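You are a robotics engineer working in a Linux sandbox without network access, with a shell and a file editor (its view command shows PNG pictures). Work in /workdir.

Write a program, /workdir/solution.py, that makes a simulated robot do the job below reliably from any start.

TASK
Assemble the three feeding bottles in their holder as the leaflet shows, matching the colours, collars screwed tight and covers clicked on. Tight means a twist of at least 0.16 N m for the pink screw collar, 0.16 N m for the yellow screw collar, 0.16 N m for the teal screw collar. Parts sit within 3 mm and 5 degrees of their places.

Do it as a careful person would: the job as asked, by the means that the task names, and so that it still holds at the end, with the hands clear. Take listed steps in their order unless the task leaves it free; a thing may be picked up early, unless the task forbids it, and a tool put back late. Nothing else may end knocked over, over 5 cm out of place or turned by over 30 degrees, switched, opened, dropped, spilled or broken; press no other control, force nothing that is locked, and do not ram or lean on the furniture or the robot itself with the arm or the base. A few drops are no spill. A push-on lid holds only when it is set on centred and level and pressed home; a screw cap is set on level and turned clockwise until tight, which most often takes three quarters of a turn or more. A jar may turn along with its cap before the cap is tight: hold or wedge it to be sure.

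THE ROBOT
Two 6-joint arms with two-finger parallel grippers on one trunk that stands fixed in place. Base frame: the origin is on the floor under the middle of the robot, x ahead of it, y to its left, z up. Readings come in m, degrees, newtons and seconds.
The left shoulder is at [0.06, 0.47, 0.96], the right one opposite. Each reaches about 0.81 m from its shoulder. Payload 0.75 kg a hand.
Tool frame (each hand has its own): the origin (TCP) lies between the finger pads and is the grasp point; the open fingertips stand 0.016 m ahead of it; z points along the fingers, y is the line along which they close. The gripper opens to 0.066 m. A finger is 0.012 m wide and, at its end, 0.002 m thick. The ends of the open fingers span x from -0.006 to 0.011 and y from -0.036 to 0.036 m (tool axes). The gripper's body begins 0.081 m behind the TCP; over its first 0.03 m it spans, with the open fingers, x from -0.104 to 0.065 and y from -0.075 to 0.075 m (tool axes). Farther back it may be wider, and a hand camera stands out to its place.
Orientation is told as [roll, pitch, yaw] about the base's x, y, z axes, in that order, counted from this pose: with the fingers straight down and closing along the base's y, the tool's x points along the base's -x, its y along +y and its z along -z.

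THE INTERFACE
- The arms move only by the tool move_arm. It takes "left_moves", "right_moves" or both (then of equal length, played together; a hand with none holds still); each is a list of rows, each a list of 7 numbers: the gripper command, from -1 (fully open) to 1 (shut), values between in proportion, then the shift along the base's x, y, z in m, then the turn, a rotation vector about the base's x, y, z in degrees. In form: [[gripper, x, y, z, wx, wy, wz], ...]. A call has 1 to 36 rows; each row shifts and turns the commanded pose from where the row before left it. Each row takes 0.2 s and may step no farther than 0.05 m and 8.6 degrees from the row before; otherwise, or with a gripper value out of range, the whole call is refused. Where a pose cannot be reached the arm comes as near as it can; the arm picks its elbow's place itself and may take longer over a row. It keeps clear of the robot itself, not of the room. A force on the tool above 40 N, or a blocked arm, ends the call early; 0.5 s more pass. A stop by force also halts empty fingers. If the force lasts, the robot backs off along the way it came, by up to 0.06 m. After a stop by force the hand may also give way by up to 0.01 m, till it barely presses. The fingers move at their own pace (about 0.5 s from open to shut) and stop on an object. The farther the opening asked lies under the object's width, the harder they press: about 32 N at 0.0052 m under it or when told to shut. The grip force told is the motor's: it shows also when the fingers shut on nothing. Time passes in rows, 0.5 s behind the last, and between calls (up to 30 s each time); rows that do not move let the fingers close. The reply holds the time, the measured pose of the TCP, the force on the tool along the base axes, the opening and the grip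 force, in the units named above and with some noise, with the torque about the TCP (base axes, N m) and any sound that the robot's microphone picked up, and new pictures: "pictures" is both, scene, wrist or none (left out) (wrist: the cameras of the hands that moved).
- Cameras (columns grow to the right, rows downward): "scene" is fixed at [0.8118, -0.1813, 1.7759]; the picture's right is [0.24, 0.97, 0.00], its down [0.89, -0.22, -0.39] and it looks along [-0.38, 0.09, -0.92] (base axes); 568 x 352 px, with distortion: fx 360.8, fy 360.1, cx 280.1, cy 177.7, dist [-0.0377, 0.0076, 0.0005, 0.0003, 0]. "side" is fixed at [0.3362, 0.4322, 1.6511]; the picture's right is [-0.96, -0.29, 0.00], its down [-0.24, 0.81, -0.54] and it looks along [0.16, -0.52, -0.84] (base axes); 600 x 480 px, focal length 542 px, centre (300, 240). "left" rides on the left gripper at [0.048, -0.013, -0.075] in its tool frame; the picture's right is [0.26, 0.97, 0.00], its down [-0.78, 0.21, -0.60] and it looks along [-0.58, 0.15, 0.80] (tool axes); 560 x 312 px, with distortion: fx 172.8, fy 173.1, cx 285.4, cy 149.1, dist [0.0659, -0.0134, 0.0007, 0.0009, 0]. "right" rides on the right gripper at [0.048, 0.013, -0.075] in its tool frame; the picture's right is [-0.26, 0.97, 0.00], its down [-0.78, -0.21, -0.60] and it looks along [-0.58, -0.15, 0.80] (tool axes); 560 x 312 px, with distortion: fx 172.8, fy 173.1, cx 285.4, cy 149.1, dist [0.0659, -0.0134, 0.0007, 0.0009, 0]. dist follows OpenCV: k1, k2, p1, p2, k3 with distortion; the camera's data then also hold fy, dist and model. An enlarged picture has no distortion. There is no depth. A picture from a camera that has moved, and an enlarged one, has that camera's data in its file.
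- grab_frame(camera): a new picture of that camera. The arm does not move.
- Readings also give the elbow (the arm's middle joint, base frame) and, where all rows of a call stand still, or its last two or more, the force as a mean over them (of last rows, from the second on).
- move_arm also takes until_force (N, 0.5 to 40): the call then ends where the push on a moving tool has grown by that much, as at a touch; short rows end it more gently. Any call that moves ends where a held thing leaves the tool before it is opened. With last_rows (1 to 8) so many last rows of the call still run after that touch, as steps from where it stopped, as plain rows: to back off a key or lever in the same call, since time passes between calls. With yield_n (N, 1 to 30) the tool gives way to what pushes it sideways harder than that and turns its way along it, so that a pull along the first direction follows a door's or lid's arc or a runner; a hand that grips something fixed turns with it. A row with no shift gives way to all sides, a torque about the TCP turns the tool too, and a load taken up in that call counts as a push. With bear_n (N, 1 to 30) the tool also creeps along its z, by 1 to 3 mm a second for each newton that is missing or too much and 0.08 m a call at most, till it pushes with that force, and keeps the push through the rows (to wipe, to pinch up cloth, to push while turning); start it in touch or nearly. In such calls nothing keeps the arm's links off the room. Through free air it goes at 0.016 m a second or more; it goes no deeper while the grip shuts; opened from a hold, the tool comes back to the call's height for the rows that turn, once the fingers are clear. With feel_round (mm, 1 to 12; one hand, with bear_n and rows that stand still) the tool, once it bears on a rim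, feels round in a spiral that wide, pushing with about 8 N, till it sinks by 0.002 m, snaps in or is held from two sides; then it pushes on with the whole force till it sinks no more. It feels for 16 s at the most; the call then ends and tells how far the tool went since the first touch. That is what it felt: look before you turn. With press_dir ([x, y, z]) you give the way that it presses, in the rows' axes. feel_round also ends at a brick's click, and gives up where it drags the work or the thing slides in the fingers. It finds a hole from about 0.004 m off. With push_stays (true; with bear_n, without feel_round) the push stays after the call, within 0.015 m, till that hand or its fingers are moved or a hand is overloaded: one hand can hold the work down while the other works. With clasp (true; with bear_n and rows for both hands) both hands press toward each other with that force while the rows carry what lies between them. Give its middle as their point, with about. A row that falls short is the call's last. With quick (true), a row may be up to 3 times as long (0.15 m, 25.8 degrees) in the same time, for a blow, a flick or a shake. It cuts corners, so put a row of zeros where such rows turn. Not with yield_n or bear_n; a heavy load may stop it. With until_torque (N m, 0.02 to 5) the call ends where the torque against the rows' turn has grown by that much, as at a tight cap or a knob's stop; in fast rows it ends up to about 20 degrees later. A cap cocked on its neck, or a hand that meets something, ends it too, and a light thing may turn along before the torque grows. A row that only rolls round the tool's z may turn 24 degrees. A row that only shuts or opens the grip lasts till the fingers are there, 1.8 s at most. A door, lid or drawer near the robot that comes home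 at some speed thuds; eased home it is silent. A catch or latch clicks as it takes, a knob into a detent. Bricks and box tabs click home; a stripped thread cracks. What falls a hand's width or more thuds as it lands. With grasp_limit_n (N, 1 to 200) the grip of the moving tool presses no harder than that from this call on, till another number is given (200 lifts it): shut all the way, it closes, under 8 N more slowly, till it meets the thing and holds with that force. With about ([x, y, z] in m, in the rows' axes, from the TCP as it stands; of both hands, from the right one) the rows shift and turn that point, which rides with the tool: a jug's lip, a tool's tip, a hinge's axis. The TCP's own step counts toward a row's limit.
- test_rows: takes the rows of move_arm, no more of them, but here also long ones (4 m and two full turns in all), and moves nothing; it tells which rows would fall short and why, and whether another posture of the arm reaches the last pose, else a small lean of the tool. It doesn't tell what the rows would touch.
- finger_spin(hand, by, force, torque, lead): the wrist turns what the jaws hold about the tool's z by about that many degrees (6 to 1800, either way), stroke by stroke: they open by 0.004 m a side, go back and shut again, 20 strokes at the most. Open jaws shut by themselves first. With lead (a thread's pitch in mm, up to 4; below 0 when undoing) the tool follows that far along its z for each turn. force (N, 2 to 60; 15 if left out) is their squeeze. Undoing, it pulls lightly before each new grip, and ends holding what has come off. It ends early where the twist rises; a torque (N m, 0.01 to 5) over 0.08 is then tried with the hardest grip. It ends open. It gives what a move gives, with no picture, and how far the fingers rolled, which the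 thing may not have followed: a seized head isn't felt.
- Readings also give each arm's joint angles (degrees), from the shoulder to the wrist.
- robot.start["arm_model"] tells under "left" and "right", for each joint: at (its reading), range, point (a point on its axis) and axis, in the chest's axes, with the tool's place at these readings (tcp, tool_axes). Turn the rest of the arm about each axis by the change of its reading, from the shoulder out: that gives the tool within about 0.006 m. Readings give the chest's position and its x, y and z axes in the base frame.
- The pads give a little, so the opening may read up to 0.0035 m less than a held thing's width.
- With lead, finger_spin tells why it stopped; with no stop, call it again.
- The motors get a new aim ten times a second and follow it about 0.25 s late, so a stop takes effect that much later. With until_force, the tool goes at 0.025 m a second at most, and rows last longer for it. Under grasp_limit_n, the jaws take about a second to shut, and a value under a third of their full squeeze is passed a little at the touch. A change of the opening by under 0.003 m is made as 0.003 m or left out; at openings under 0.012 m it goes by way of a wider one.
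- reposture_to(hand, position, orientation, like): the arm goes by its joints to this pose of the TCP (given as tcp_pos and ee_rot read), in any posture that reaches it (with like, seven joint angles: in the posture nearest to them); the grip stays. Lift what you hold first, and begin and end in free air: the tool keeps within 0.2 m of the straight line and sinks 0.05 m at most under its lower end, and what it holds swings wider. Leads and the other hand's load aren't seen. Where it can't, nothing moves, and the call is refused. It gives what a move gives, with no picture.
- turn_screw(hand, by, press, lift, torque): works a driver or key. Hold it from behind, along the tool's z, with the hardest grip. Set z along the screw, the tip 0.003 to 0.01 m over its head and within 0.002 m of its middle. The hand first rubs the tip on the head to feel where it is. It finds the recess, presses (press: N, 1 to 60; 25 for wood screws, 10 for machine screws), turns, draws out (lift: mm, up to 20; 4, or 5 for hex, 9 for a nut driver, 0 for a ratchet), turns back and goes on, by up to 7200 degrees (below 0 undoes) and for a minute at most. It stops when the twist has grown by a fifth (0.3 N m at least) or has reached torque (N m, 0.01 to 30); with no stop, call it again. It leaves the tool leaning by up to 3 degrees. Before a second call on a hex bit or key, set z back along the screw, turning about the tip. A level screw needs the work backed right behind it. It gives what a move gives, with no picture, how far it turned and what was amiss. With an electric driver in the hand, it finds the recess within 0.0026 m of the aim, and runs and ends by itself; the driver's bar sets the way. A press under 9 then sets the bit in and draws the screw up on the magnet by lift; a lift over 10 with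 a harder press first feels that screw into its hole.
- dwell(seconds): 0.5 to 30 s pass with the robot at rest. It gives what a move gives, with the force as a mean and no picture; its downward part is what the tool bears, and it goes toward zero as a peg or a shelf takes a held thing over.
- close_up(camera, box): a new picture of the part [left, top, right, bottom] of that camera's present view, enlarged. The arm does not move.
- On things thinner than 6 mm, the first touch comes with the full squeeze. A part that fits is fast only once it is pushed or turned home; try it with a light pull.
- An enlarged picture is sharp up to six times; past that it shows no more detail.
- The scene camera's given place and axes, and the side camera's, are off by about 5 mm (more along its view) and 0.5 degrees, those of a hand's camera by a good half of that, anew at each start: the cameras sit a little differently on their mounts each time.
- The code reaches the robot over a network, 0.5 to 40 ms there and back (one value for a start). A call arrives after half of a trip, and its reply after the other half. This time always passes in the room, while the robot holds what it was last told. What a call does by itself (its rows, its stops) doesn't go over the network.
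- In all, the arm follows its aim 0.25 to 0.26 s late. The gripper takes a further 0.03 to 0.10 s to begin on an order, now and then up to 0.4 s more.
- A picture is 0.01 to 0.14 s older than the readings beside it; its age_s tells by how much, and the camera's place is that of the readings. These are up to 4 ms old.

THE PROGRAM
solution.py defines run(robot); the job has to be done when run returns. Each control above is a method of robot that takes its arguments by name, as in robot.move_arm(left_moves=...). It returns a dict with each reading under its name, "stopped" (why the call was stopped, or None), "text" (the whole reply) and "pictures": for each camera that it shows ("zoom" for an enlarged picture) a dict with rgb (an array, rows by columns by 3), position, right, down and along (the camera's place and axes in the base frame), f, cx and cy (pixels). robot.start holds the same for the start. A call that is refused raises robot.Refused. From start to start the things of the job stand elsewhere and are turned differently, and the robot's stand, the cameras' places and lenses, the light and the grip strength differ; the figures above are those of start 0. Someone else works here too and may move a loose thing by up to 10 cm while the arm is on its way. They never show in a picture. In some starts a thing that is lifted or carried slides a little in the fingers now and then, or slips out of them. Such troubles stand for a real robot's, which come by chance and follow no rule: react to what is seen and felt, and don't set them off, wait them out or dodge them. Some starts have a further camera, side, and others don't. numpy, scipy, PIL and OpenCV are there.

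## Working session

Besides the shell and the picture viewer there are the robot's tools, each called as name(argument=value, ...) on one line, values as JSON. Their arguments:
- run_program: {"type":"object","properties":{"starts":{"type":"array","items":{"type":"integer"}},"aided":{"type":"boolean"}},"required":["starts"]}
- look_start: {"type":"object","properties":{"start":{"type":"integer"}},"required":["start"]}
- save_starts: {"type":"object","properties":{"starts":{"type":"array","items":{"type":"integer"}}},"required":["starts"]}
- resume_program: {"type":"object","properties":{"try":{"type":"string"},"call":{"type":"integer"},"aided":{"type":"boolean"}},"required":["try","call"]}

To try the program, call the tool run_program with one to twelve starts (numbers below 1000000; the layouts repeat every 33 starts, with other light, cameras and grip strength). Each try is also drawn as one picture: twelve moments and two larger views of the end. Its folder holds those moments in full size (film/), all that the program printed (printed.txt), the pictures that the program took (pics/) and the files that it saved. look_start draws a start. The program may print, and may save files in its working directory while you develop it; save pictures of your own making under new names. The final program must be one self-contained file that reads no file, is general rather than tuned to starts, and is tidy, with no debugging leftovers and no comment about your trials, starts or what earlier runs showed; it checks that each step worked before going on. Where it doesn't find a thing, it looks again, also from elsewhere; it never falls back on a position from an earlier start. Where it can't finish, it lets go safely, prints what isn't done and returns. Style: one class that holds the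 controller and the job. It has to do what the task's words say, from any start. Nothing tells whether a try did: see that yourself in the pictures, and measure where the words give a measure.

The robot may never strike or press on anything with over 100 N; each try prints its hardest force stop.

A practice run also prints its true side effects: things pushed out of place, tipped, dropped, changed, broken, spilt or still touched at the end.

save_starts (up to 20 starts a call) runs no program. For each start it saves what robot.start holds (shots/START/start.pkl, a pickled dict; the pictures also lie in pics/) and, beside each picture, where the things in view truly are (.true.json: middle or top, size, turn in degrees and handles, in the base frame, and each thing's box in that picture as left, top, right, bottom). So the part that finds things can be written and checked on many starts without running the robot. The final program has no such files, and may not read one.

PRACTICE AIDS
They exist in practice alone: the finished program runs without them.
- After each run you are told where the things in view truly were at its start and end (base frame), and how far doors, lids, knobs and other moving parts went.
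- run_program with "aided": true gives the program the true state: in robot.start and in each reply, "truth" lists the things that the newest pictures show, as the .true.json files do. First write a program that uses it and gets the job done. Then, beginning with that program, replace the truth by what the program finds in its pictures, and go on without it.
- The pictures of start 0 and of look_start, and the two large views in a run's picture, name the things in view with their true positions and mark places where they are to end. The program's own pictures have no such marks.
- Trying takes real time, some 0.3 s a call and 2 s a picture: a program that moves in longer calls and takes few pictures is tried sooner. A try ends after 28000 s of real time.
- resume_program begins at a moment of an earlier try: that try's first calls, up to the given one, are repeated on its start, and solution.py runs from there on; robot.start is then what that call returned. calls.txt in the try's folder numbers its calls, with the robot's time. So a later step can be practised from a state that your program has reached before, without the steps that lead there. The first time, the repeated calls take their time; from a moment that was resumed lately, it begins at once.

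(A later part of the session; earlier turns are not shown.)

```bash
cd /workdir/dev; cat src/50_hand.py src/60_job.py
```

```text
# ---------------------------------------------------------------- the gripper and its grasps

FULL_GAP = 0.066
# Sections of a finger (mm, tool frame): z, x from and to, and y from and to beyond half the gap.
FINGER = np.array([(-70, -20, 22, 3, 25), (-35, -22, 27, 2, 25), (0, -11, 13, 0, 9), (16, -6, 6.5, 0, 2.5)])
# Boxes (mm, tool frame) round the rail, the two camera housings and the wrist.
HAND_BOXES = (((-28, -76, -112), (33, 76, -74)), ((-106, -24, -130), (-56, 24, -76)), ((38, -26, -97), (66, 26, -72)),
              ((-56, -26, -180), (26, 26, -112)), ((-36, -36, -235), (36, 36, -180)))
# Where each kind of part is taken (mm): height on its axis, how far ahead of the TCP that lies, its width there.
GRIPS = {"bottle": ((72, 3, 50), (55, 3, 50), (72, 9, 50)), "tube": ((77.5, 9, 36.2),), "teat": ((14, 8, 30.2),),
         "collar": ((13, 10, 47.2),), "cover": ((22, 4, 45.4), (22, 9, 45.4))}
GRIP_FORCES = {"bottle": 16, "tube": 14, "teat": 8, "collar": 16, "cover": 14}
# For each kind (mm): its place above the bottle's foot, and how far over that place it clears what is there,
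# is lined up, has entered, and is let go.
SEATS = {"bottle": (0, 40, 31, 14, 1), "tube": (29.8, 90, 22, 8, 8), "teat": (108.6, 26, 14, 1, 1),
         "collar": (95.2, 69, 27, 7, 6), "cover": (112.2, 54, 12, 2, 2)}
# The collar's thread: how far it sinks and turns. The twist that ends the turning is safely over the 0.16 N m asked.
THREAD_DEPTH, THREAD_TURN, TIGHT_TWIST = 6.5 * MM, 720 * DEG, 0.25
# Tipped this far on the edge of its foot, a bottle is wedged in its ring, more and more firmly.
WEDGE_TILTS, FOOT_RADIUS = np.array([6, 7.5, 9]) * DEG, 22.5 * MM
# How far each finger stands off a part: as it is taken (in the open, or where room is short), left, or turned.
TAKING_MARGINS, LEAVING_MARGIN, STROKE_MARGIN = (8 * MM, 4 * MM), 5 * MM, 4 * MM


def hand_points(gap):
    """Points on the gripper's outside (tool frame), each with the room it needs and how much its room counts."""
    fingers = []
    for z in (16, 11, 5, -2, -10, -18, -26, -35, -46, -58, -70):
        x0, x1, y0, y1 = (np.interp(z, FINGER[:, 0], FINGER[:, k]) for k in range(1, 5))
        fingers += [(x, side * (y + gap / MM / 2), z) for x in np.linspace(x0, x1, 3 if z > -15 else 5)
                    for y in (y0, y1) for side in (1, -1)]
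    body = []
    for low, high in HAND_BOXES:
        grid = np.stack(np.meshgrid(*(np.linspace(a, b, int((b - a) / 17) + 2) for a, b in zip(low, high))), -1)
        body.append(grid[((grid == low) | (grid == high)).any(-1)])
    points = np.vstack([fingers, *body]) * MM
    behind = 0.016 - points[:, 2]
    return np.c_[points, np.interp(behind, (0, 0.08), (MM, 4 * MM)), np.interp(behind, (0.01, 0.04), (4, 1))]


def grasp_table(poses, width, risk=0.0, slant=0.0, suits=False):
    """Grasps: tool pose in the part's frame (but for a turn about its axis), width held, risk, slant from the top,
    and whether the grasp suits the work in the holder, where the camera must see under the part."""
    columns = dict(width=width, risk=risk, slant=slant, suits=suits)
    table = np.zeros(poses.size // 16, [("pose", float, (4, 4))] + [(name, np.asarray(column).dtype)
                                                                   for name, column in columns.items()])
    table["pose"] = poses.reshape(-1, 4, 4)
    for name, column in columns.items():
        table[name] = np.ravel(column)
    return table


def grasps_across(height, ahead, slants, skews=(0,)):
    """Tool poses that close across a part's axis, with their slants, skews, and whether the camera is underneath."""
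    slant, skew, roll = np.meshgrid(np.multiply(slants, DEG), np.multiply(skews, DEG), (0, np.pi))
    poses = frame(UP * height * MM) @ turn(0, skew) @ tool_pose((0, 0, 0), 0, slant, roll) @ frame(-UP * ahead * MM)
    return poses, slant, np.abs(skew), roll == 0


@cache
def grasps(kind):
    """All grasps of a kind of part. A tube in a tight corner may be pulled out by its stem, boss or head."""
    tables = []
    for height, ahead, width in GRIPS[kind]:
        poses, slant, _, camera_under = grasps_across(height, ahead, range(0, 181, 5))
        tables.append(grasp_table(poses, width * MM, 0.0, slant, camera_under))
    if kind == "tube":
        for height, ahead, risk in ((52, 11, 1), (36, 11, 1.5), (20, 11, 2), (55, 14, 2.5), (36, 14, 3)):
            poses, slant, skew, _ = grasps_across(height, ahead, range(30, 151, 10), (-25, 0, 25))
            tables.append(grasp_table(poses, 7.8 * MM, risk + 2 * np.abs(slant - 90 * DEG) + 3 * skew))
        tables.append(grasp_table(grasps_across(83, 15, range(15, 50, 10))[0], 25.6 * MM, 3.0))
        lean, skew, roll = np.meshgrid(np.arange(-40, 41, 20) * DEG, np.arange(-15, 16, 15) * DEG, (-90 * DEG, 90 * DEG))
        ends = frame([-0.007, 0, 0.076]) @ turn(2, lean) @ tool_pose((0, 0, 0), 0, 90 * DEG + skew, roll)
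        tables.append(grasp_table(ends @ frame(-UP * 0.016), 23 * MM, 4 + 4 * np.abs(skew)))
    return np.concatenate(tables).view(np.recarray)


def opening(width, margin):
    return min(width + 2 * margin, FULL_GAP)


def strain(q):
    """How awkward postures are: 1 or more for each joint near a limit or a singularity, infinite beyond."""
    waist, shoulder, elbow, twist, pitch, roll = np.moveaxis(q / DEG, -1, 0)
    near = np.stack([(52 - elbow) / 14, (elbow - 128) / 20, (38 - pitch) / 14, (pitch - 90) / 20, (shoulder - 52) / 14,
                     (np.abs(waist) - 90) / 20, (np.abs(twist) - 90) / 45, (np.abs(roll) - 100) / 45])
    cost = (np.maximum(near, 0) ** 2 + 6 * np.maximum(near - 1.1, 0)).sum(0) + 0.15 * (twist ** 2 + roll ** 2) / 90 ** 2
    return np.where((np.moveaxis(near, 0, -1) < (1.7, 1.15, 1.9, 1.15, 1.15, 1.15, 1.15, 1.4)).all(-1), cost, np.inf)


def tipped(foot, way, angle):
    """The foot of a bottle that is tipped sideways on its edge."""
    edge = foot[:3, 3] + FOOT_RADIUS * way
    return frame(edge, rotation(np.cross(UP, way) * angle)) @ frame(-edge) @ foot


def backed_off(T, distance):
    """Tool poses drawn back half along the fingers and half upward."""
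    return frame(unit(UP - T[..., :3, 2]) * distance) @ T


# ---------------------------------------------------------------- the controller and the job

class BottleJob:
    """Finds the parts, calibrates both arms with their cameras, and assembles the bottles step by step."""

    TABLE_HEIGHT_GUESS = 0.75
    PARKED = np.array([45, -35, 128, 0, 80, 0]) * DEG
    TURNS = turn(2, np.arange(0, 360, 7.5) * DEG)

    def __init__(self, robot):
        self.robot, self.reading = robot, robot.start
        self.arms = [self.make_arm(hand) for hand in HANDS]
        self.fixed_cameras = [Record(name=name, lens=lens_of(picture), T=picture_pose(picture), gain=None)
                              for name, picture in robot.start["pictures"].items() if name not in HANDS]
        self.board = self.leaflet = None
        self.loose = []
        self.stacks = {colour: [] for colour in COLOURS}
        self.clicked = False
        self.MISHAPS = (RuntimeError, ValueError, robot.Refused)

    def make_arm(self, hand):
        model = self.robot.start["arm_model"][hand]
        shoulder = np.add(self.robot.start["chest position"], model["point"][1])
        picture = self.robot.start["pictures"][hand]
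        arm = Record(name=hand, side=np.sign(shoulder[1]), shoulder=shoulder, lens=lens_of(picture), gain=np.ones(3),
                     errors=np.zeros(15), sightings=[], lead=np.zeros(6), gap=FULL_GAP, held=None)
        arm.mount = inverse(self.read_pose(arm)) @ picture_pose(picture)
        arm.planned = arm.reached = self.joints(arm)
        return arm

    def note(self, *words):
        pass

    # ---- where the arms are

    def read_pose(self, arm):
        turned = Rotation.from_euler("xyz", self.reading[arm.name + "_ee_rot"], degrees=True).as_matrix()
        return frame(self.reading[arm.name + "_tcp_pos"], turned @ np.diag([-1.0, 1, -1]))

    def joints(self, arm):
        return solve_joints(frame(-arm.shoulder) @ self.read_pose(arm))

    def tool(self, arm, q=None, errors=None):
        """The tool's true pose for joint readings q (default: the present ones)."""
        errors = arm.errors if errors is None else errors
        return frame(arm.shoulder + errors[6:9]) @ forward((self.joints(arm) if q is None else q) + errors[:6])

    def joints_for(self, arm, T):
        return solve_joints(frame(-arm.shoulder - arm.errors[6:9]) @ T) - arm.errors[:6]

    def camera_mount(self, arm, errors=None):
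        errors = arm.errors if errors is None else errors
        return arm.mount @ frame(errors[9:12], rotation(errors[12:]))

    def finger_gap(self, arm):
        return self.reading[arm.name + "_finger_gap"]

    # ---- motion

    def command(self, arm, rows, **options):
        self.reading = self.robot.move_arm(**{arm.name + "_moves": rows}, **options)
        self.clicked |= any(word in self.reading["text"].partition("heard:")[2] for word in ("snap", "click"))
        return self.reading["stopped"]

    def follow(self, arm, path, blind=False, lead=None, **options):
        """Lead the joints along a path, commanding each beyond its friction, or by a fixed lead.

        The path starts where the arm is measured to be or, if blind, where the last path ended.
        Returns whether a torque limit among the options ended it; any other stop is a mishap.
        """
        last, ahead = arm.planned, arm.lead
        if not blind:
            last = self.joints(arm)
            ahead = np.clip(ahead - (last - arm.reached), -dead_band(last), dead_band(last))
        aim, rows, stopped = forward(last + ahead), [], None
        grip = float(np.clip(1 - 2 * arm.gap / FULL_GAP, -1, 1))
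        for q in path:
            ahead, last = np.clip(ahead + 10 * (q - last), -dead_band(q), dead_band(q)) if lead is None else lead, q
            step = difference(forward(q + ahead), aim)
            count = int(max(norm(step[:3]) / 0.049, norm(step[3:]) / (8.5 * DEG))) + 1
            rows += [[grip, *(step[:3] / count).tolist(), *(step[3:] / count / DEG).tolist()]] * count
            aim = forward(q + ahead)
        while rows and not stopped:
            stopped, rows = self.command(arm, rows[:36], **options), rows[36:]
        arm.reached = self.joints(arm)
        arm.planned, arm.lead = (arm.reached, np.zeros(6)) if stopped else (last, ahead)
        if stopped and not ("until_torque" in options and "torque" in stopped):
            raise RuntimeError(stopped)
        return bool(stopped)

    def move_joints(self, arm, corners, pace=1.0):
        """Go through joint-space corners, easing in and out."""
        corners = [self.joints(arm), *corners]
        path = np.vstack([np.linspace(a, b, 25) for a, b in zip(corners, corners[1:])])
        poses = forward(path)
        steps = np.array([difference(a, b) for a, b in zip(poses[1:], poses)])
        cost = np.max([norm(steps[:, :3]) / 0.042, norm(steps[:, 3:]) / (7.5 * DEG),
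                       np.abs(np.diff(path, axis=0)).max(1) / (9 * DEG)], 0) / pace
        rows = np.r_[0, np.cumsum(cost + 1e-6)]
        speeds = np.r_[0.4, 0.75, np.ones(max(int(rows[-1] - 1.5), 0)), 0.7, 0.4, 0.15, 0]
        marks = np.cumsum(speeds) / speeds.sum() * rows[-1]
        self.follow(arm, np.array([np.interp(marks, rows, joint) for joint in path.T]).T)

    def move_line(self, arm, T, step=0.012):
        start = self.tool(arm)
        way = difference(T, start)
        count = int(max(norm(way[:3]) / step, norm(way[3:]) / (4 * DEG))) + 1
        self.move_through(arm, [displaced(start, way * k / count) for k in range(1, count + 1)])

    def move_through(self, arm, poses, forces=np.zeros(3), **options):
        """Lead the tool through poses while it exerts a force, or one for each pose."""
        path = self.joints_for(arm, np.array(poses))
        if np.isnan(path).any():
            raise RuntimeError("a pose is out of reach")
        forces = np.broadcast_to(forces, (len(path), 3))
        return self.follow(arm, [q + bend(q, force) for q, force in zip(path, forces)], **options)

    def settle(self, arm, T, sideways=0.7 * MM, upright=3 * MM, tries=4):
        """Correct until the tool is within these distances of T, sparing the shoulder, which sticks the most."""
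        for _ in range(tries):
            q, error = self.joints(arm), difference(T, self.tool(arm))
            if self.bears(arm):
                error[2] = max(error[2], 0)
            level = abs(error[2]) < upright
            if level and norm(error[:2]) < sideways and norm(error[3:]) < 1.5 * DEG:
                break
            scale = np.array([0.2 * MM, 0.2 * MM, 2 * MM, 0.7 * DEG, 0.7 * DEG, DEG])
            damping = np.diag(1 / np.array([5, 0.08 if level else 5, 5, 5, 5, 5]) / DEG)
            self.follow(arm, [q + np.linalg.lstsq(np.vstack([jacobian_of(q) / scale[:, None], damping]),
                                                  np.r_[error / scale, np.zeros(6)], rcond=None)[0]])

    def bears(self, arm):
        """Whether the tool presses down on something, beyond what the joints' friction shows."""
        return self.reading[arm.name + "_ft_force"][2] > 7.5

    def relax(self, arm):
        """Stop pressing: bring the command back to where the arm is."""
        self.follow(arm, [self.joints(arm)], blind=True, lead=np.zeros(6))

    def lift(self, arm, height):
        """Go straight up by a height, or as far as the arm reaches."""
        options = frame(UP * np.linspace(height, 0, 9)[:, None]) @ self.tool(arm)
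        usable = self.joints_for(arm, options)[:, 2] > min(self.joints(arm)[2] - DEG, 24 * DEG)
        self.move_line(arm, options[np.argmax(usable)], 0.008)

    def set_gap(self, arm, gap, **options):
        arm.gap = gap
        if self.command(arm, [[1 - 2 * gap / FULL_GAP] + [0.0] * 6], **options):
            arm.planned, arm.reached, arm.lead = self.joints(arm), self.joints(arm), np.zeros(6)

    def travel(self, arm, goal):
        """Go to a posture by the lowest way that keeps clear of everything."""
        for other in self.arms:
            if other is not arm:
                self.park(other)
        self.go_clear(arm, goal)

    def park(self, arm):
        goal = self.PARKED * [arm.side, 1, 1, 1, 1, 1]
        if np.abs(self.joints(arm) - goal).max() > 6 * DEG:
            self.go_clear(arm, goal)

    def go_clear(self, arm, goal):
        start = self.joints(arm)
        routes = [[goal]] if self.board is None else [
            [self.raised(arm, start, up), self.raised(arm, goal, down), goal]
            for up, down in ((0, 0), (0.04, 0.04), (0.09, 0.03), (0.03, 0.09), (0.09, 0.09), (0.15, 0.08),
                             (0.08, 0.15), (0.16, 0.16), (0.24, 0.24))]
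        best = (-np.inf, routes[0])
        for route in routes if self.board is not None else ():
            corners = [start, *route]
            path = np.vstack([np.linspace(a, b, int(np.abs(b - a).max() / (1.5 * DEG)) + 2)
                              for a, b in zip(corners, corners[1:])])
            poses = self.tool(arm, path)
            room = self.clearance(poses, self.moving_points(arm), cap=0.04)
            away = [norm(poses[:, :3, 3] - poses[end, :3, 3]) for end in (0, -1)]
            wanted = np.min([np.full(len(room), 0.025), room[0] - 2 * MM + 0.2 * away[0],
                             room[-1] - 2 * MM + 0.2 * away[1]], 0)
            best = max(best, ((room - wanted).min(), route), key=lambda option: option[0])
            if best[0] >= 0:
                break
        self.move_joints(arm, best[1], 0.8 if arm.held else 1.0)

    def raised(self, arm, q, height):
        """The posture with the tool that much higher, drawn toward the shoulder if need be."""
        T = frame(UP * height) @ self.tool(arm, q)
        inward = unit((arm.shoulder - T[:3, 3] + HAND_LENGTH * T[:3, 2]) * [1, 1, 0])
        options = self.joints_for(arm, frame(inward * np.arange(0, 0.2, 0.01)[:, None]) @ T)
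        usable = np.flatnonzero(options[:, 2] >= min(q[2], 50 * DEG) - DEG)
        if height == 0 or not len(usable):
            return q
        higher = options[usable[0]]
        if higher[4] < 22 * DEG or np.abs(higher - q)[3:].max() > 45 * DEG:
            higher[3:] = q[3:]
        return higher

    # ---- keeping clear

    def ring_pose(self, colour):
        return self.board @ RING_PLACES[colour]

    def bodies(self, without=()):
        """Shape and pose of every ring and every part that no hand holds."""
        parts = self.loose + [part for stack in self.stacks.values() for part in stack]
        return ([(SHAPES["ring", colour], self.ring_pose(colour)) for colour in COLOURS]
                + [(part.shape, part.T) for part in parts if not any(part is other for other in without)])

    def moving_points(self, arm):
        if not arm.held:
            return hand_points(arm.gap)
        return np.vstack([hand_points(self.finger_gap(arm)), self.load_points(arm)])

    def load_points(self, arm):
        load = apply(inverse(arm.held.grasp), arm.held.shape.skin[::2])
        return np.c_[load, np.tile([0, 1], (len(load), 1))]

    def clearance(self, poses, points, bodies=None, cap=0.02):
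        """For each pose, the least room that the points (with their needs and weights) have to spare."""
        world = (points[:, :3] @ np.swapaxes(poses[:, :3, :3], 1, 2) + poses[:, None, :3, 3]).reshape(-1, 3)
        local = apply(inverse(self.board), world)
        room = local[:, 2] + BOARD_THICKNESS
        low = np.flatnonzero(local[:, 2] < 2 * RACK[1][2] + cap + 0.005)
        for box in (BOARD, JIG, RACK):
            room[low] = np.minimum(room[low], box_distance(local[low], *box))
        if self.leaflet is not None:
            far = np.flatnonzero(local[:, 0] > 0.1)
            sheet = apply(inverse(self.leaflet @ turn(1, -LEAFLET_SLOPE)), world[far])
            half = np.array([*LEAFLET_SIZE, 0.1]) / 2
            room[far] = np.minimum(room[far], box_distance(sheet, half * [1, 0, -1], half) - 0.004)
        near = np.flatnonzero(world[:, 0] < 0.25)
        for arm in self.arms:
            for middle, half in ((arm.shoulder, (0.11, 0.11, 0.05)), (arm.shoulder * [1, 0, 0.5], (0.12, 0.62, 0.37))):
                room[near] = np.minimum(room[near], box_distance(world[near], middle, half))
        low = np.flatnonzero(local[:, 2] < 0.17 + cap)
        x, y = world[low, 0].copy(), world[low, 1].copy()
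        for shape, T in self.bodies() if bodies is None else bodies:
            middle = apply(T, shape.middle)
            span = shape.radius + shape.height / 2 * np.abs(T[:2, 2]) + cap + 0.005
            near = low[(np.abs(x - middle[0]) < span[0]) & (np.abs(y - middle[1]) < span[1])]
            room[near] = np.minimum(room[near], shape_distance(shape, apply(inverse(T), world[near])))
        return np.minimum(((room.reshape(len(poses), -1) - points[:, 3]) * points[:, 4]).min(1), cap)

    # ---- cameras

    def enlarged(self, camera, box):
        box = np.clip(box, 0, np.tile(camera.lens.size, 2))
        return self.robot.close_up(camera=camera.name, box=box.round(1).tolist())["pictures"]["zoom"]

    def whole_picture(self, camera):
        return self.robot.grab_frame(camera=camera.name)["pictures"][camera.name]

    def hand_view(self, arm, points=None, margin=0.012):
        """A view from the hand's camera, enlarged round the points if any are given. It carries the tool's pose."""
        if points is None:
            picture = self.whole_picture(arm)
        else:
            camera = Record(**vars(arm.lens), T=self.tool(arm) @ self.camera_mount(arm))
            pixels = np.clip(project(camera, points), 0, camera.size)
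            border = margin * camera.f[0] / max(np.median(depth(camera, points)), 0.05) + 4
            half = camera.size / 2 * np.clip(((np.ptp(pixels, axis=0) + 2 * border) / camera.size).max(), 0.22, 1)
            middle = np.clip((pixels.min(0) + pixels.max(0)) / 2, half, camera.size - half)
            picture = self.enlarged(arm, np.r_[middle - half, middle + half])
        q = solve_joints(frame(-arm.shoulder) @ picture_pose(picture) @ inverse(arm.mount))
        view = make_view(picture, arm.gain, self.tool(arm, q) @ self.camera_mount(arm))
        view.q, view.tool, view.picture, view.doubt = q, self.tool(arm, q), picture, 0.3
        return view

    def register(self, view, spread, reaches):
        """Correct a view's camera pose on the board's edges. Returns the fit."""
        fit = align([view], board_edges, self.board, apply(inverse(self.board), view.T[:3, 3]), spread, reaches)
        fit.camera = self.board @ inverse(fit.T) @ view.T
        return fit

    def find_board(self):
        """Take the board as the measure of all things, and place the fixed cameras by it."""
        views = []
        for camera in self.fixed_cameras:
            picture = self.whole_picture(camera)
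            view = make_view(picture, 1, camera.T)
            guess = rough_board(view, self.TABLE_HEIGHT_GUESS) if self.board is None else self.board
            colour = mat_colour(view, guess)
            if colour is None:
                continue
            view = make_view(picture, MAT_RGB / colour, camera.T)
            fit = align([view], board_edges, guess, np.zeros(3), [0.02, 0.02, 0.03, 0.012, 0.012, 0.05],
                        [10, 7, 5, 3, 2, 2])
            self.note("board", camera.name, fit.support, fit.count)
            if fit.support > 0.35:
                if self.board is None:
                    self.board = frame(fit.T[:3, 3]) @ turn(2, np.arctan2(fit.T[1, 0], fit.T[0, 0]))
                view.T = camera.T = self.board @ inverse(fit.T) @ camera.T
                camera.gain = MAT_RGB / colour
                views.append(view)
        self.fixed_cameras = [camera for camera in self.fixed_cameras if camera.gain is not None]
        if not views:
            raise RuntimeError("the work board is not to be seen")
        self.leaflet = find_leaflet(views, self.board)

    def overview(self, camera):
        """The table round the board in one sharp view, joined from enlarged pictures."""
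        lens = Record(**vars(camera.lens), T=camera.T)
        area = apply(self.board, np.moveaxis(np.mgrid[-0.21:0.38:0.02, -0.6:0.61:0.02, -0.01:0.12:0.11], 0, -1))
        pixels = project(lens, area.reshape(-1, 3))
        pixels = pixels[in_view(lens, pixels)]
        zoom = np.clip(900 * norm(camera.T[:3, 3] - self.board[:3, 3]) / lens.f[0], 1.5, 3.5)
        tile = lens.size / zoom
        low, high = pixels.min(0), np.maximum(pixels.max(0) - tile, pixels.min(0))
        pictures = []
        for corner in np.stack(np.meshgrid(*(np.linspace(a, b, int(np.ceil((b - a) / (0.94 * size))) + 1)
                                             for a, b, size in zip(low, high, tile))), -1).reshape(-1, 2):
            if ((pixels > corner + 6) & (pixels < corner + tile - 6)).all(1).any():
                pictures.append(self.enlarged(camera, np.r_[corner, corner + tile]))
        view = make_view(stitch(pictures), camera.gain, camera.T)
        fit = self.register(view, [0.004] * 3 + [0.004] * 3, [5, 3, 2, 2])
        if fit.support > 0.25:
            view.T = camera.T = fit.camera
        hide_surroundings(view, self.board, self.leaflet)
        for stack in self.stacks.values():
            for part in stack:
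                hide(view, apply(part.T, part.shape.skin))
        return view

    def still_wanted(self):
        return [(kind, None if kind in ("tube", "teat") else colour)
                for colour in COLOURS for kind in STEPS[len(self.stacks[colour]):]]

    def survey(self, closely=False):
        """Find the parts that are not yet in the holder, with the fixed cameras and, if closely, the hands' too."""
        for arm in self.arms:
            self.park(arm)
        views = [self.overview(camera) for camera in self.fixed_cameras]
        for arm in self.arms if closely else ():
            for lookout in ((-0.1, 0.38, 0.3, 0, 15, 0), (-0.05, 0.12, 0.3, 0, 0, 0), (0, 0.25, 0.3, 0, 0, 150)):
                if self.look_from(arm, *lookout):
                    views.append(self.overview(Record(name=arm.name, lens=arm.lens, gain=arm.gain,
                                                      T=self.tool(arm) @ self.camera_mount(arm))))
        self.loose = find_parts(views, self.still_wanted(), self.board)
        self.note("survey", views)

    def look_from(self, arm, x, y, z, tilt, swing, roll):
        """Go to a place over the arm's side of the board, or as near as it reaches. Returns whether it could."""
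        place = apply(self.board, np.array([x, arm.side * y, z]))
        outward = (place - arm.shoulder) * [1, 1, 0]
        T = tool_pose(place, np.arctan2(outward[1], outward[0]) + arm.side * swing * DEG, tilt * DEG,
                      arm.side * roll * DEG)
        options = self.joints_for(arm, frame(-outward * np.arange(0, 0.4, 0.02)[:, None]) @ T)
        usable = np.flatnonzero(options[:, 2] > 45 * DEG)
        if len(usable):
            self.travel(arm, options[usable[0]])
        return len(usable) > 0

    # ---- calibration

    def calibrate(self, arm):
        """Learn where the arm truly is from how its camera sees the board in several postures."""
        colours = []
        for lookout in ((-0.1, 0.2, 0.24, 0, 0, 0), (-0.12, 0.08, 0.21, 10, -30, -50), (-0.12, 0.1, 0.2, 35, -25, -130),
                        (-0.15, 0.05, 0.2, 25, 0, 0), (-0.1, 0.1, 0.2, 35, 20, 40), (-0.1, 0.22, 0.22, 20, 35, 70),
                        (-0.05, 0.15, 0.21, 45, 15, 140)):
            if self.look_from(arm, *lookout):
                view = self.hand_view(arm)
                colour = mat_colour(make_view(view.picture, 1, view.T), self.board)
                if colour is not None:
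                    colours.append(colour)
                    arm.gain = MAT_RGB / np.median(colours, 0)
                    self.add_sighting(arm, view)
        if len(arm.sightings) < 4:
            raise RuntimeError(f"the {arm.name} hand's camera does not make out the board")

    def add_sighting(self, arm, seen):
        """Add a view of the board to the arm's calibration."""
        fits = []
        for nod, pan in ((0, 0), (0.05, 0), (-0.05, 0), (0, 0.05), (0, -0.05))[:1 if len(arm.sightings) > 3 else 5]:
            view = make_view(seen.picture, arm.gain, seen.T @ turn(0, nod) @ turn(1, pan))
            fits.append(self.register(view, [0.02] * 3 + [0.06] * 3, [20, 14, 10, 6, 4, 3, 2, 2]))
        fit = max(fits, key=lambda fit: fit.count)
        self.note("sighting", arm.name, fit.count, fit.support, difference(fit.camera, seen.T) / np.repeat([MM, DEG], 3))
        if fit.count < 100 or fit.support < 0.4:
            return
        covariance = np.linalg.inv(fit.information) + np.diag(np.repeat([0.8 * MM, 0.15 * DEG], 3) ** 2)
        arm.sightings.append((seen.q, fit.camera, np.linalg.inv(np.linalg.cholesky(covariance))))
        spread = np.r_[np.array([1.5, 1.5, 1.5, 3, 3, 3]) * DEG, [0.015] * 3, [0.003] * 3, [0.35 * DEG] * 3]

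        def misfit(scaled):
            errors = scaled * spread
            mount = self.camera_mount(arm, errors)
            return np.concatenate([scaled] + [weight @ difference(self.tool(arm, q, errors) @ mount, camera)
                                              for q, camera, weight in arm.sightings])

        arm.errors = least_squares(misfit, arm.errors / spread, loss="soft_l1", f_scale=2).x * spread
```

```bash
cd /workdir; cut -c1-220 runs/020_start49/log.txt | tail -90
```

```text
 419   560    T bottle 0.815 y80 t2 | collar 0.871 y-174 t2 | holder 0.768 y-90 t0 REL 106
 422   562    T bottle 0.814 y80 t0 | collar 0.87 y-174 t0 | holder 0.768 y-90 t0 REL 106
 426   567  stack yellow d [-0.1  0.1  0.3  0.   0.3  0. ] 261.00 0.76 at [22.1  0.7  9.3] tilt 0.3
 430   571  leaning [-1.4  1.7 -0.4 -0.4  0.8  0.6] [8.8, -8.5, 17.6]
 430   571    T bottle 0.814 y80 t1 | collar 0.87 y-174 t1 | holder 0.768 y-90 t0 REL 106
 432   574  stroke 0.000 104.825 False [ 3.   5.8 -1.4  2.   0.6 -0. ] [-4.2, 2.8, 13.7] 0.090
 432   574    T bottle 0.814 y79 t2 | collar 0.87 y81 t2 | holder 0.768 y-90 t0 REL 2
 435   577    T bottle 0.814 y79 t0 | collar 0.87 y81 t0 | holder 0.768 y-90 t0 REL 2
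 439   581  stack yellow d [-0.2  0.4  0.3  0.2  0.3 -0. ] 260.00 0.75 at [22.1  1.4  9.3] tilt 0.3
 443   585  leaning [-0.9  1.  -0.8 -0.4  0.8 -0. ] [1.1, 2.5, 16.8]
 443   585    T bottle 0.814 y80 t0 | collar 0.869 y81 t0 | holder 0.768 y-90 t0 REL 1
 445   588  stroke 0.000 105.003 False [ 2.8  6.6 -1.3  2.2  0.8 -0. ] [-3.8, 2.7, 12.8] 0.130
 445   588    T bottle 0.815 y78 t3 | collar 0.869 y-23 t3 | holder 0.768 y-90 t0 REL 259
 448   590    T bottle 0.814 y79 t0 | collar 0.869 y-23 t0 | holder 0.768 y-90 t0 REL 258
 452   595  stack yellow d [ 0.1  0.5  0.8 -0.   0.2 -0. ] 260.00 0.76 at [22.6  1.2  9.8] tilt 0.2
 456   599  leaning [-0.5  1.  -0.5 -0.5  0.8  0. ] [2.9, -0.5, 19.1]
 456   599    T bottle 0.814 y79 t1 | collar 0.868 y-22 t1 | holder 0.768 y-90 t0 REL 259
 458   602  stroke 0.000 105.000 False [ 3.   4.9 -1.1  2.3  1.2 -0. ] [-3.8, 1.6, 13.2] 0.220
 458   602    T bottle 0.815 y68 t2 | collar 0.868 y-127 t2 | holder 0.768 y-90 t0 REL 165
 461   604    T bottle 0.814 y66 t0 | collar 0.868 y-129 t0 | holder 0.768 y-90 t0 REL 165
 464   607  strokes left -20.000 -65.000 2.063 [-0.756 -0.655  0.   ] 15.000
 468   613  stack yellow d [-0.1 -0.2  1.1  0.1  0.1 -0. ] 296.00 0.77 at [22.9  1.1 10.1] tilt 0.1
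 472   617  leaning [-2.6  2.6 -1.4 -0.7  1.4 -0. ] [-0.2, 10.8, 12.6]
 472   617    T bottle 0.816 y66 t8 | collar 0.87 y-128 t7 | holder 0.768 y-90 t0 REL 166
 474   619  stroke 6.000 5.604 True [-2.4  0.9 -1.8 -0.5  0.9  0. ] [1.0, -0.6, 1.7] -0.030
 474   619    T bottle 0.816 y66 t8 | collar 0.87 y-133 t8 | holder 0.768 y-90 t0 REL 161
 478   623    T bottle 0.814 y66 t0 | collar 0.868 y-133 t0 | holder 0.768 y-90 t0 REL 161
 482   624  stack yellow d [ 1.2  0.7  1.7  0.  -0.   0. ] 298.00 0.80 at [24.3  1.7 10.7] tilt 0.1
 486   629  leaning [-2.   3.4 -0.7 -0.5  1.7  0.3] [-0.9, 11.5, 9.8]
 486   629    T bottle 0.816 y67 t6 | collar 0.869 y-132 t6 | holder 0.768 y-90 t0 REL 161
 488   630  stroke 6.000 3.773 True [-1.7  1.8 -0.7 -0.4  1.2  0.1] [-2.3, 3.9, 0.6] 0.010
 488   630    T bottle 0.816 y65 t7 | collar 0.87 y-136 t7 | holder 0.768 y-90 t0 REL 159
 492   633    T bottle 0.814 y65 t0 | collar 0.868 y-136 t0 | holder 0.768 y-90 t0 REL 159
 496   636  stack yellow d [-0.9  0.2  1.5 -0.  -0.1 -0. ] 188.00 0.85 at [23.5  1.7 10.5] tilt 0.1
 496   636  seated collar d [ 0.7 -0.2 -0.2 -0.   0.2  0. ] 0.41 0.87 at [ 24.    1.5 105.6] tilt 0.2
 496   636  ===== y real 553 cpu 4
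 496   636  strokes right 110.000 -10.000 1.609 [-0.698  0.716  0.   ] 15.000
 501   649  stack teal d [-3.4 -1.2  0.5 -0.1  0.1  0. ] 315.00 0.77 at [ 21.5 -81.4   9.5] tilt 0.1
 504   652  leaning [ 0.012 -0.48  -0.4   -0.602 -0.402  0.37 ] [0.8, 0.0, 14.6]
 504   652    T bottle 0.814 y-3 t1 | collar 0.874 y31 t1 | holder 0.768 y-90 t0 REL 34
 506   656  stroke 0.000 119.743 False [-5.9  3.1 -1.3 -2.1  2.4 -0. ] [-1.3, -2.9, 9.8] 0.140
 506   656    T bottle 0.815 y-7 t4 | collar 0.874 y-89 t4 | holder 0.768 y-90 t0 REL 278
 509   658    T bottle 0.814 y-6 t0 | collar 0.873 y-88 t0 | holder 0.768 y-91 t0 REL 278
 513   663  stack teal d [ 0.1 -0.5  0.7 -0.1  0.1  0. ] 306.00 0.81 at [ 21.6 -81.8   9.7] tilt 0.2
 517   666  leaning [ 0.1 -1.1 -0.2 -0.2 -0.3  0.2] [6.9, 6.9, 17.6]
 517   666    T bottle 0.814 y-5 t1 | collar 0.873 y-87 t1 | holder 0.768 y-91 t0 REL 278
 519   670  stroke 0.000 120.275 False [-6.8  1.4 -0.6 -1.1  1.8 -0. ] [-1.0, -4.5, 13.0] 0.120
 519   670    T bottle 0.815 y-7 t4 | collar 0.873 y153 t4 | holder 0.768 y-91 t0 REL 160
 522   673    T bottle 0.814 y-1 t0 | collar 0.872 y159 t0 | holder 0.768 y-91 t0 REL 160
 526   678  stack teal d [-0.2 -0.5  1.1 -0.1  0.1  0. ] 254.00 0.70 at [ 21.6 -82.3  10.1] tilt 0.1
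 530   681  leaning [-0.2 -1.2 -0.2 -0.3 -0.7  0. ] [6.4, 9.5, 17.9]
 530   681    T bottle 0.814 y-1 t1 | collar 0.872 y159 t1 | holder 0.768 y-91 t0 REL 160
 532   685  stroke 0.000 120.289 False [-4.8  1.7 -0.8 -1.2  2.1 -0. ] [-1.2, -3.6, 13.7] 0.130
 532   685    T bottle 0.815 y-1 t3 | collar 0.871 y40 t3 | holder 0.768 y-91 t0 REL 41
 535   687    T bottle 0.814 y-1 t0 | collar 0.871 y40 t0 | holder 0.768 y-91 t0 REL 41
 539   692  stack teal d [ 0.3 -0.6  0.9 -0.1  0.2 -0. ] 269.00 0.75 at [ 21.7 -82.8   9.9] tilt 0.3
 543   695  leaning [ 0.048 -0.495 -0.055 -0.321 -0.307  0.159] [5.5, 6.5, 17.9]
 543   695    T bottle 0.814 y0 t0 | collar 0.871 y41 t0 | holder 0.768 y-91 t0 REL 41
 545   700  stroke 0.000 120.129 False [-3.8  1.7 -1.2 -0.9  2.1 -0. ] [-1.6, -3.9, 13.3] 0.110
 545   700    T bottle 0.814 y-2 t1 | collar 0.87 y-80 t1 | holder 0.768 y-91 t0 REL 282
 548   701    T bottle 0.814 y-2 t0 | collar 0.87 y-80 t0 | holder 0.768 y-91 t0 REL 282
 552   706  stack teal d [-0.6  0.6  1.1 -0.1  0.2 -0. ] 276.00 0.78 at [ 21.4 -82.1  10.1] tilt 0.2
 556   710  leaning [-0.166 -0.388 -0.269 -0.414 -0.34   0.261] [1.9, 2.4, 17.5]
 556   710    T bottle 0.814 y-2 t0 | collar 0.87 y-80 t0 | holder 0.768 y-91 t0 REL 282
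 558   714  stroke 0.000 120.169 False [-4.5  2.5 -0.7 -1.2  2.1 -0. ] [-1.3, -3.0, 12.4] 0.090
 558   714    T bottle 0.815 y-3 t3 | collar 0.87 y160 t3 | holder 0.768 y-91 t0 REL 163
 561   715    T bottle 0.814 y-3 t0 | collar 0.869 y160 t0 | holder 0.768 y-91 t0 REL 163
 565   720  stack teal d [-0.2  0.4  1.4 -0.1  0.2  0. ] 252.00 0.70 at [ 21.3 -81.6  10.4] tilt 0.2
 569   724  leaning [-0.3 -1.  -0.4 -0.1 -0.3  0. ] [7.3, 7.7, 17.2]
 569   724    T bottle 0.814 y-3 t1 | collar 0.869 y160 t1 | holder 0.768 y-91 t0 REL 163
 571   728  stroke 0.000 119.602 False [-5.8  1.2 -0.8 -1.2  1.6 -0. ] [-0.9, -3.8, 12.8] 0.270
 571   728    T bottle 0.815 y-5 t4 | collar 0.869 y42 t4 | holder 0.768 y-91 t0 REL 47
 574   730    T bottle 0.814 y-2 t0 | collar 0.868 y44 t0 | holder 0.768 y-91 t0 REL 46
 577   732  strokes right 65.000 20.000 1.618 [ 0.698 -0.716 -0.   ] 15.000
 581   737  stack teal d [ 0.8 -0.2  1.3 -0.1  0.1  0. ] 234.00 0.67 at [ 22.5 -81.8  10.3] tilt 0.2
 585   742  leaning [-2.7 -3.3 -0.7 -1.  -0.4  0.7] [-7.8, 2.1, 8.8]
 585   742    T bottle 0.816 y-1 t8 | collar 0.87 y45 t8 | holder 0.768 y-91 t0 REL 46
 587   744  stroke 6.000 4.965 True [-1.3 -2.7 -1.  -1.2 -0.3  0.1] [3.1, 2.1, 1.5] 0.050
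 587   744    T bottle 0.816 y-2 t8 | collar 0.87 y41 t8 | holder 0.768 y-91 t0 REL 43
 591   747    T bottle 0.814 y-2 t0 | collar 0.868 y41 t0 | holder 0.768 y-91 t0 REL 43
 595   749  stack teal d [-0.7  0.2  1.1 -0.1  0.2  0. ] 289.00 0.81 at [ 21.8 -81.4  10.1] tilt 0.2
 597   752  leaning [-2.7 -2.  -0.5 -1.1 -0.4  0.3] [-4.9, 3.1, 13.0]
 597   752    T bottle 0.816 y-2 t7 | collar 0.87 y41 t7 | holder 0.768 y-91 t0 REL 43
 599   753  stroke 6.000 3.065 True [-1.6 -1.9 -0.7 -0.8 -0.2  0. ] [0.7, 1.3, -0.2] 0.010
 599   753    T bottle 0.816 y-2 t8 | collar 0.87 y38 t8 | holder 0.768 y-91 t0 REL 40
 603   757    T bottle 0.814 y-2 t0 | collar 0.868 y38 t0 | holder 0.768 y-91 t0 REL 40
 607   760  stack teal d [-1.4 -0.7  1.8  0.  -0.   0. ] 197.00 0.85 at [ 21.  -81.8  10.8] tilt 0.1
 607   760  seated collar d [ 0.6  0.6 -0.3 -0.1  0.  -0. ] 0.45 0.91 at [ 21.5 -81.3 105.7] tilt 0.1
 607   760  ===== t real 1056 cpu 6
 607   760  end real 1056 cpu 6
```

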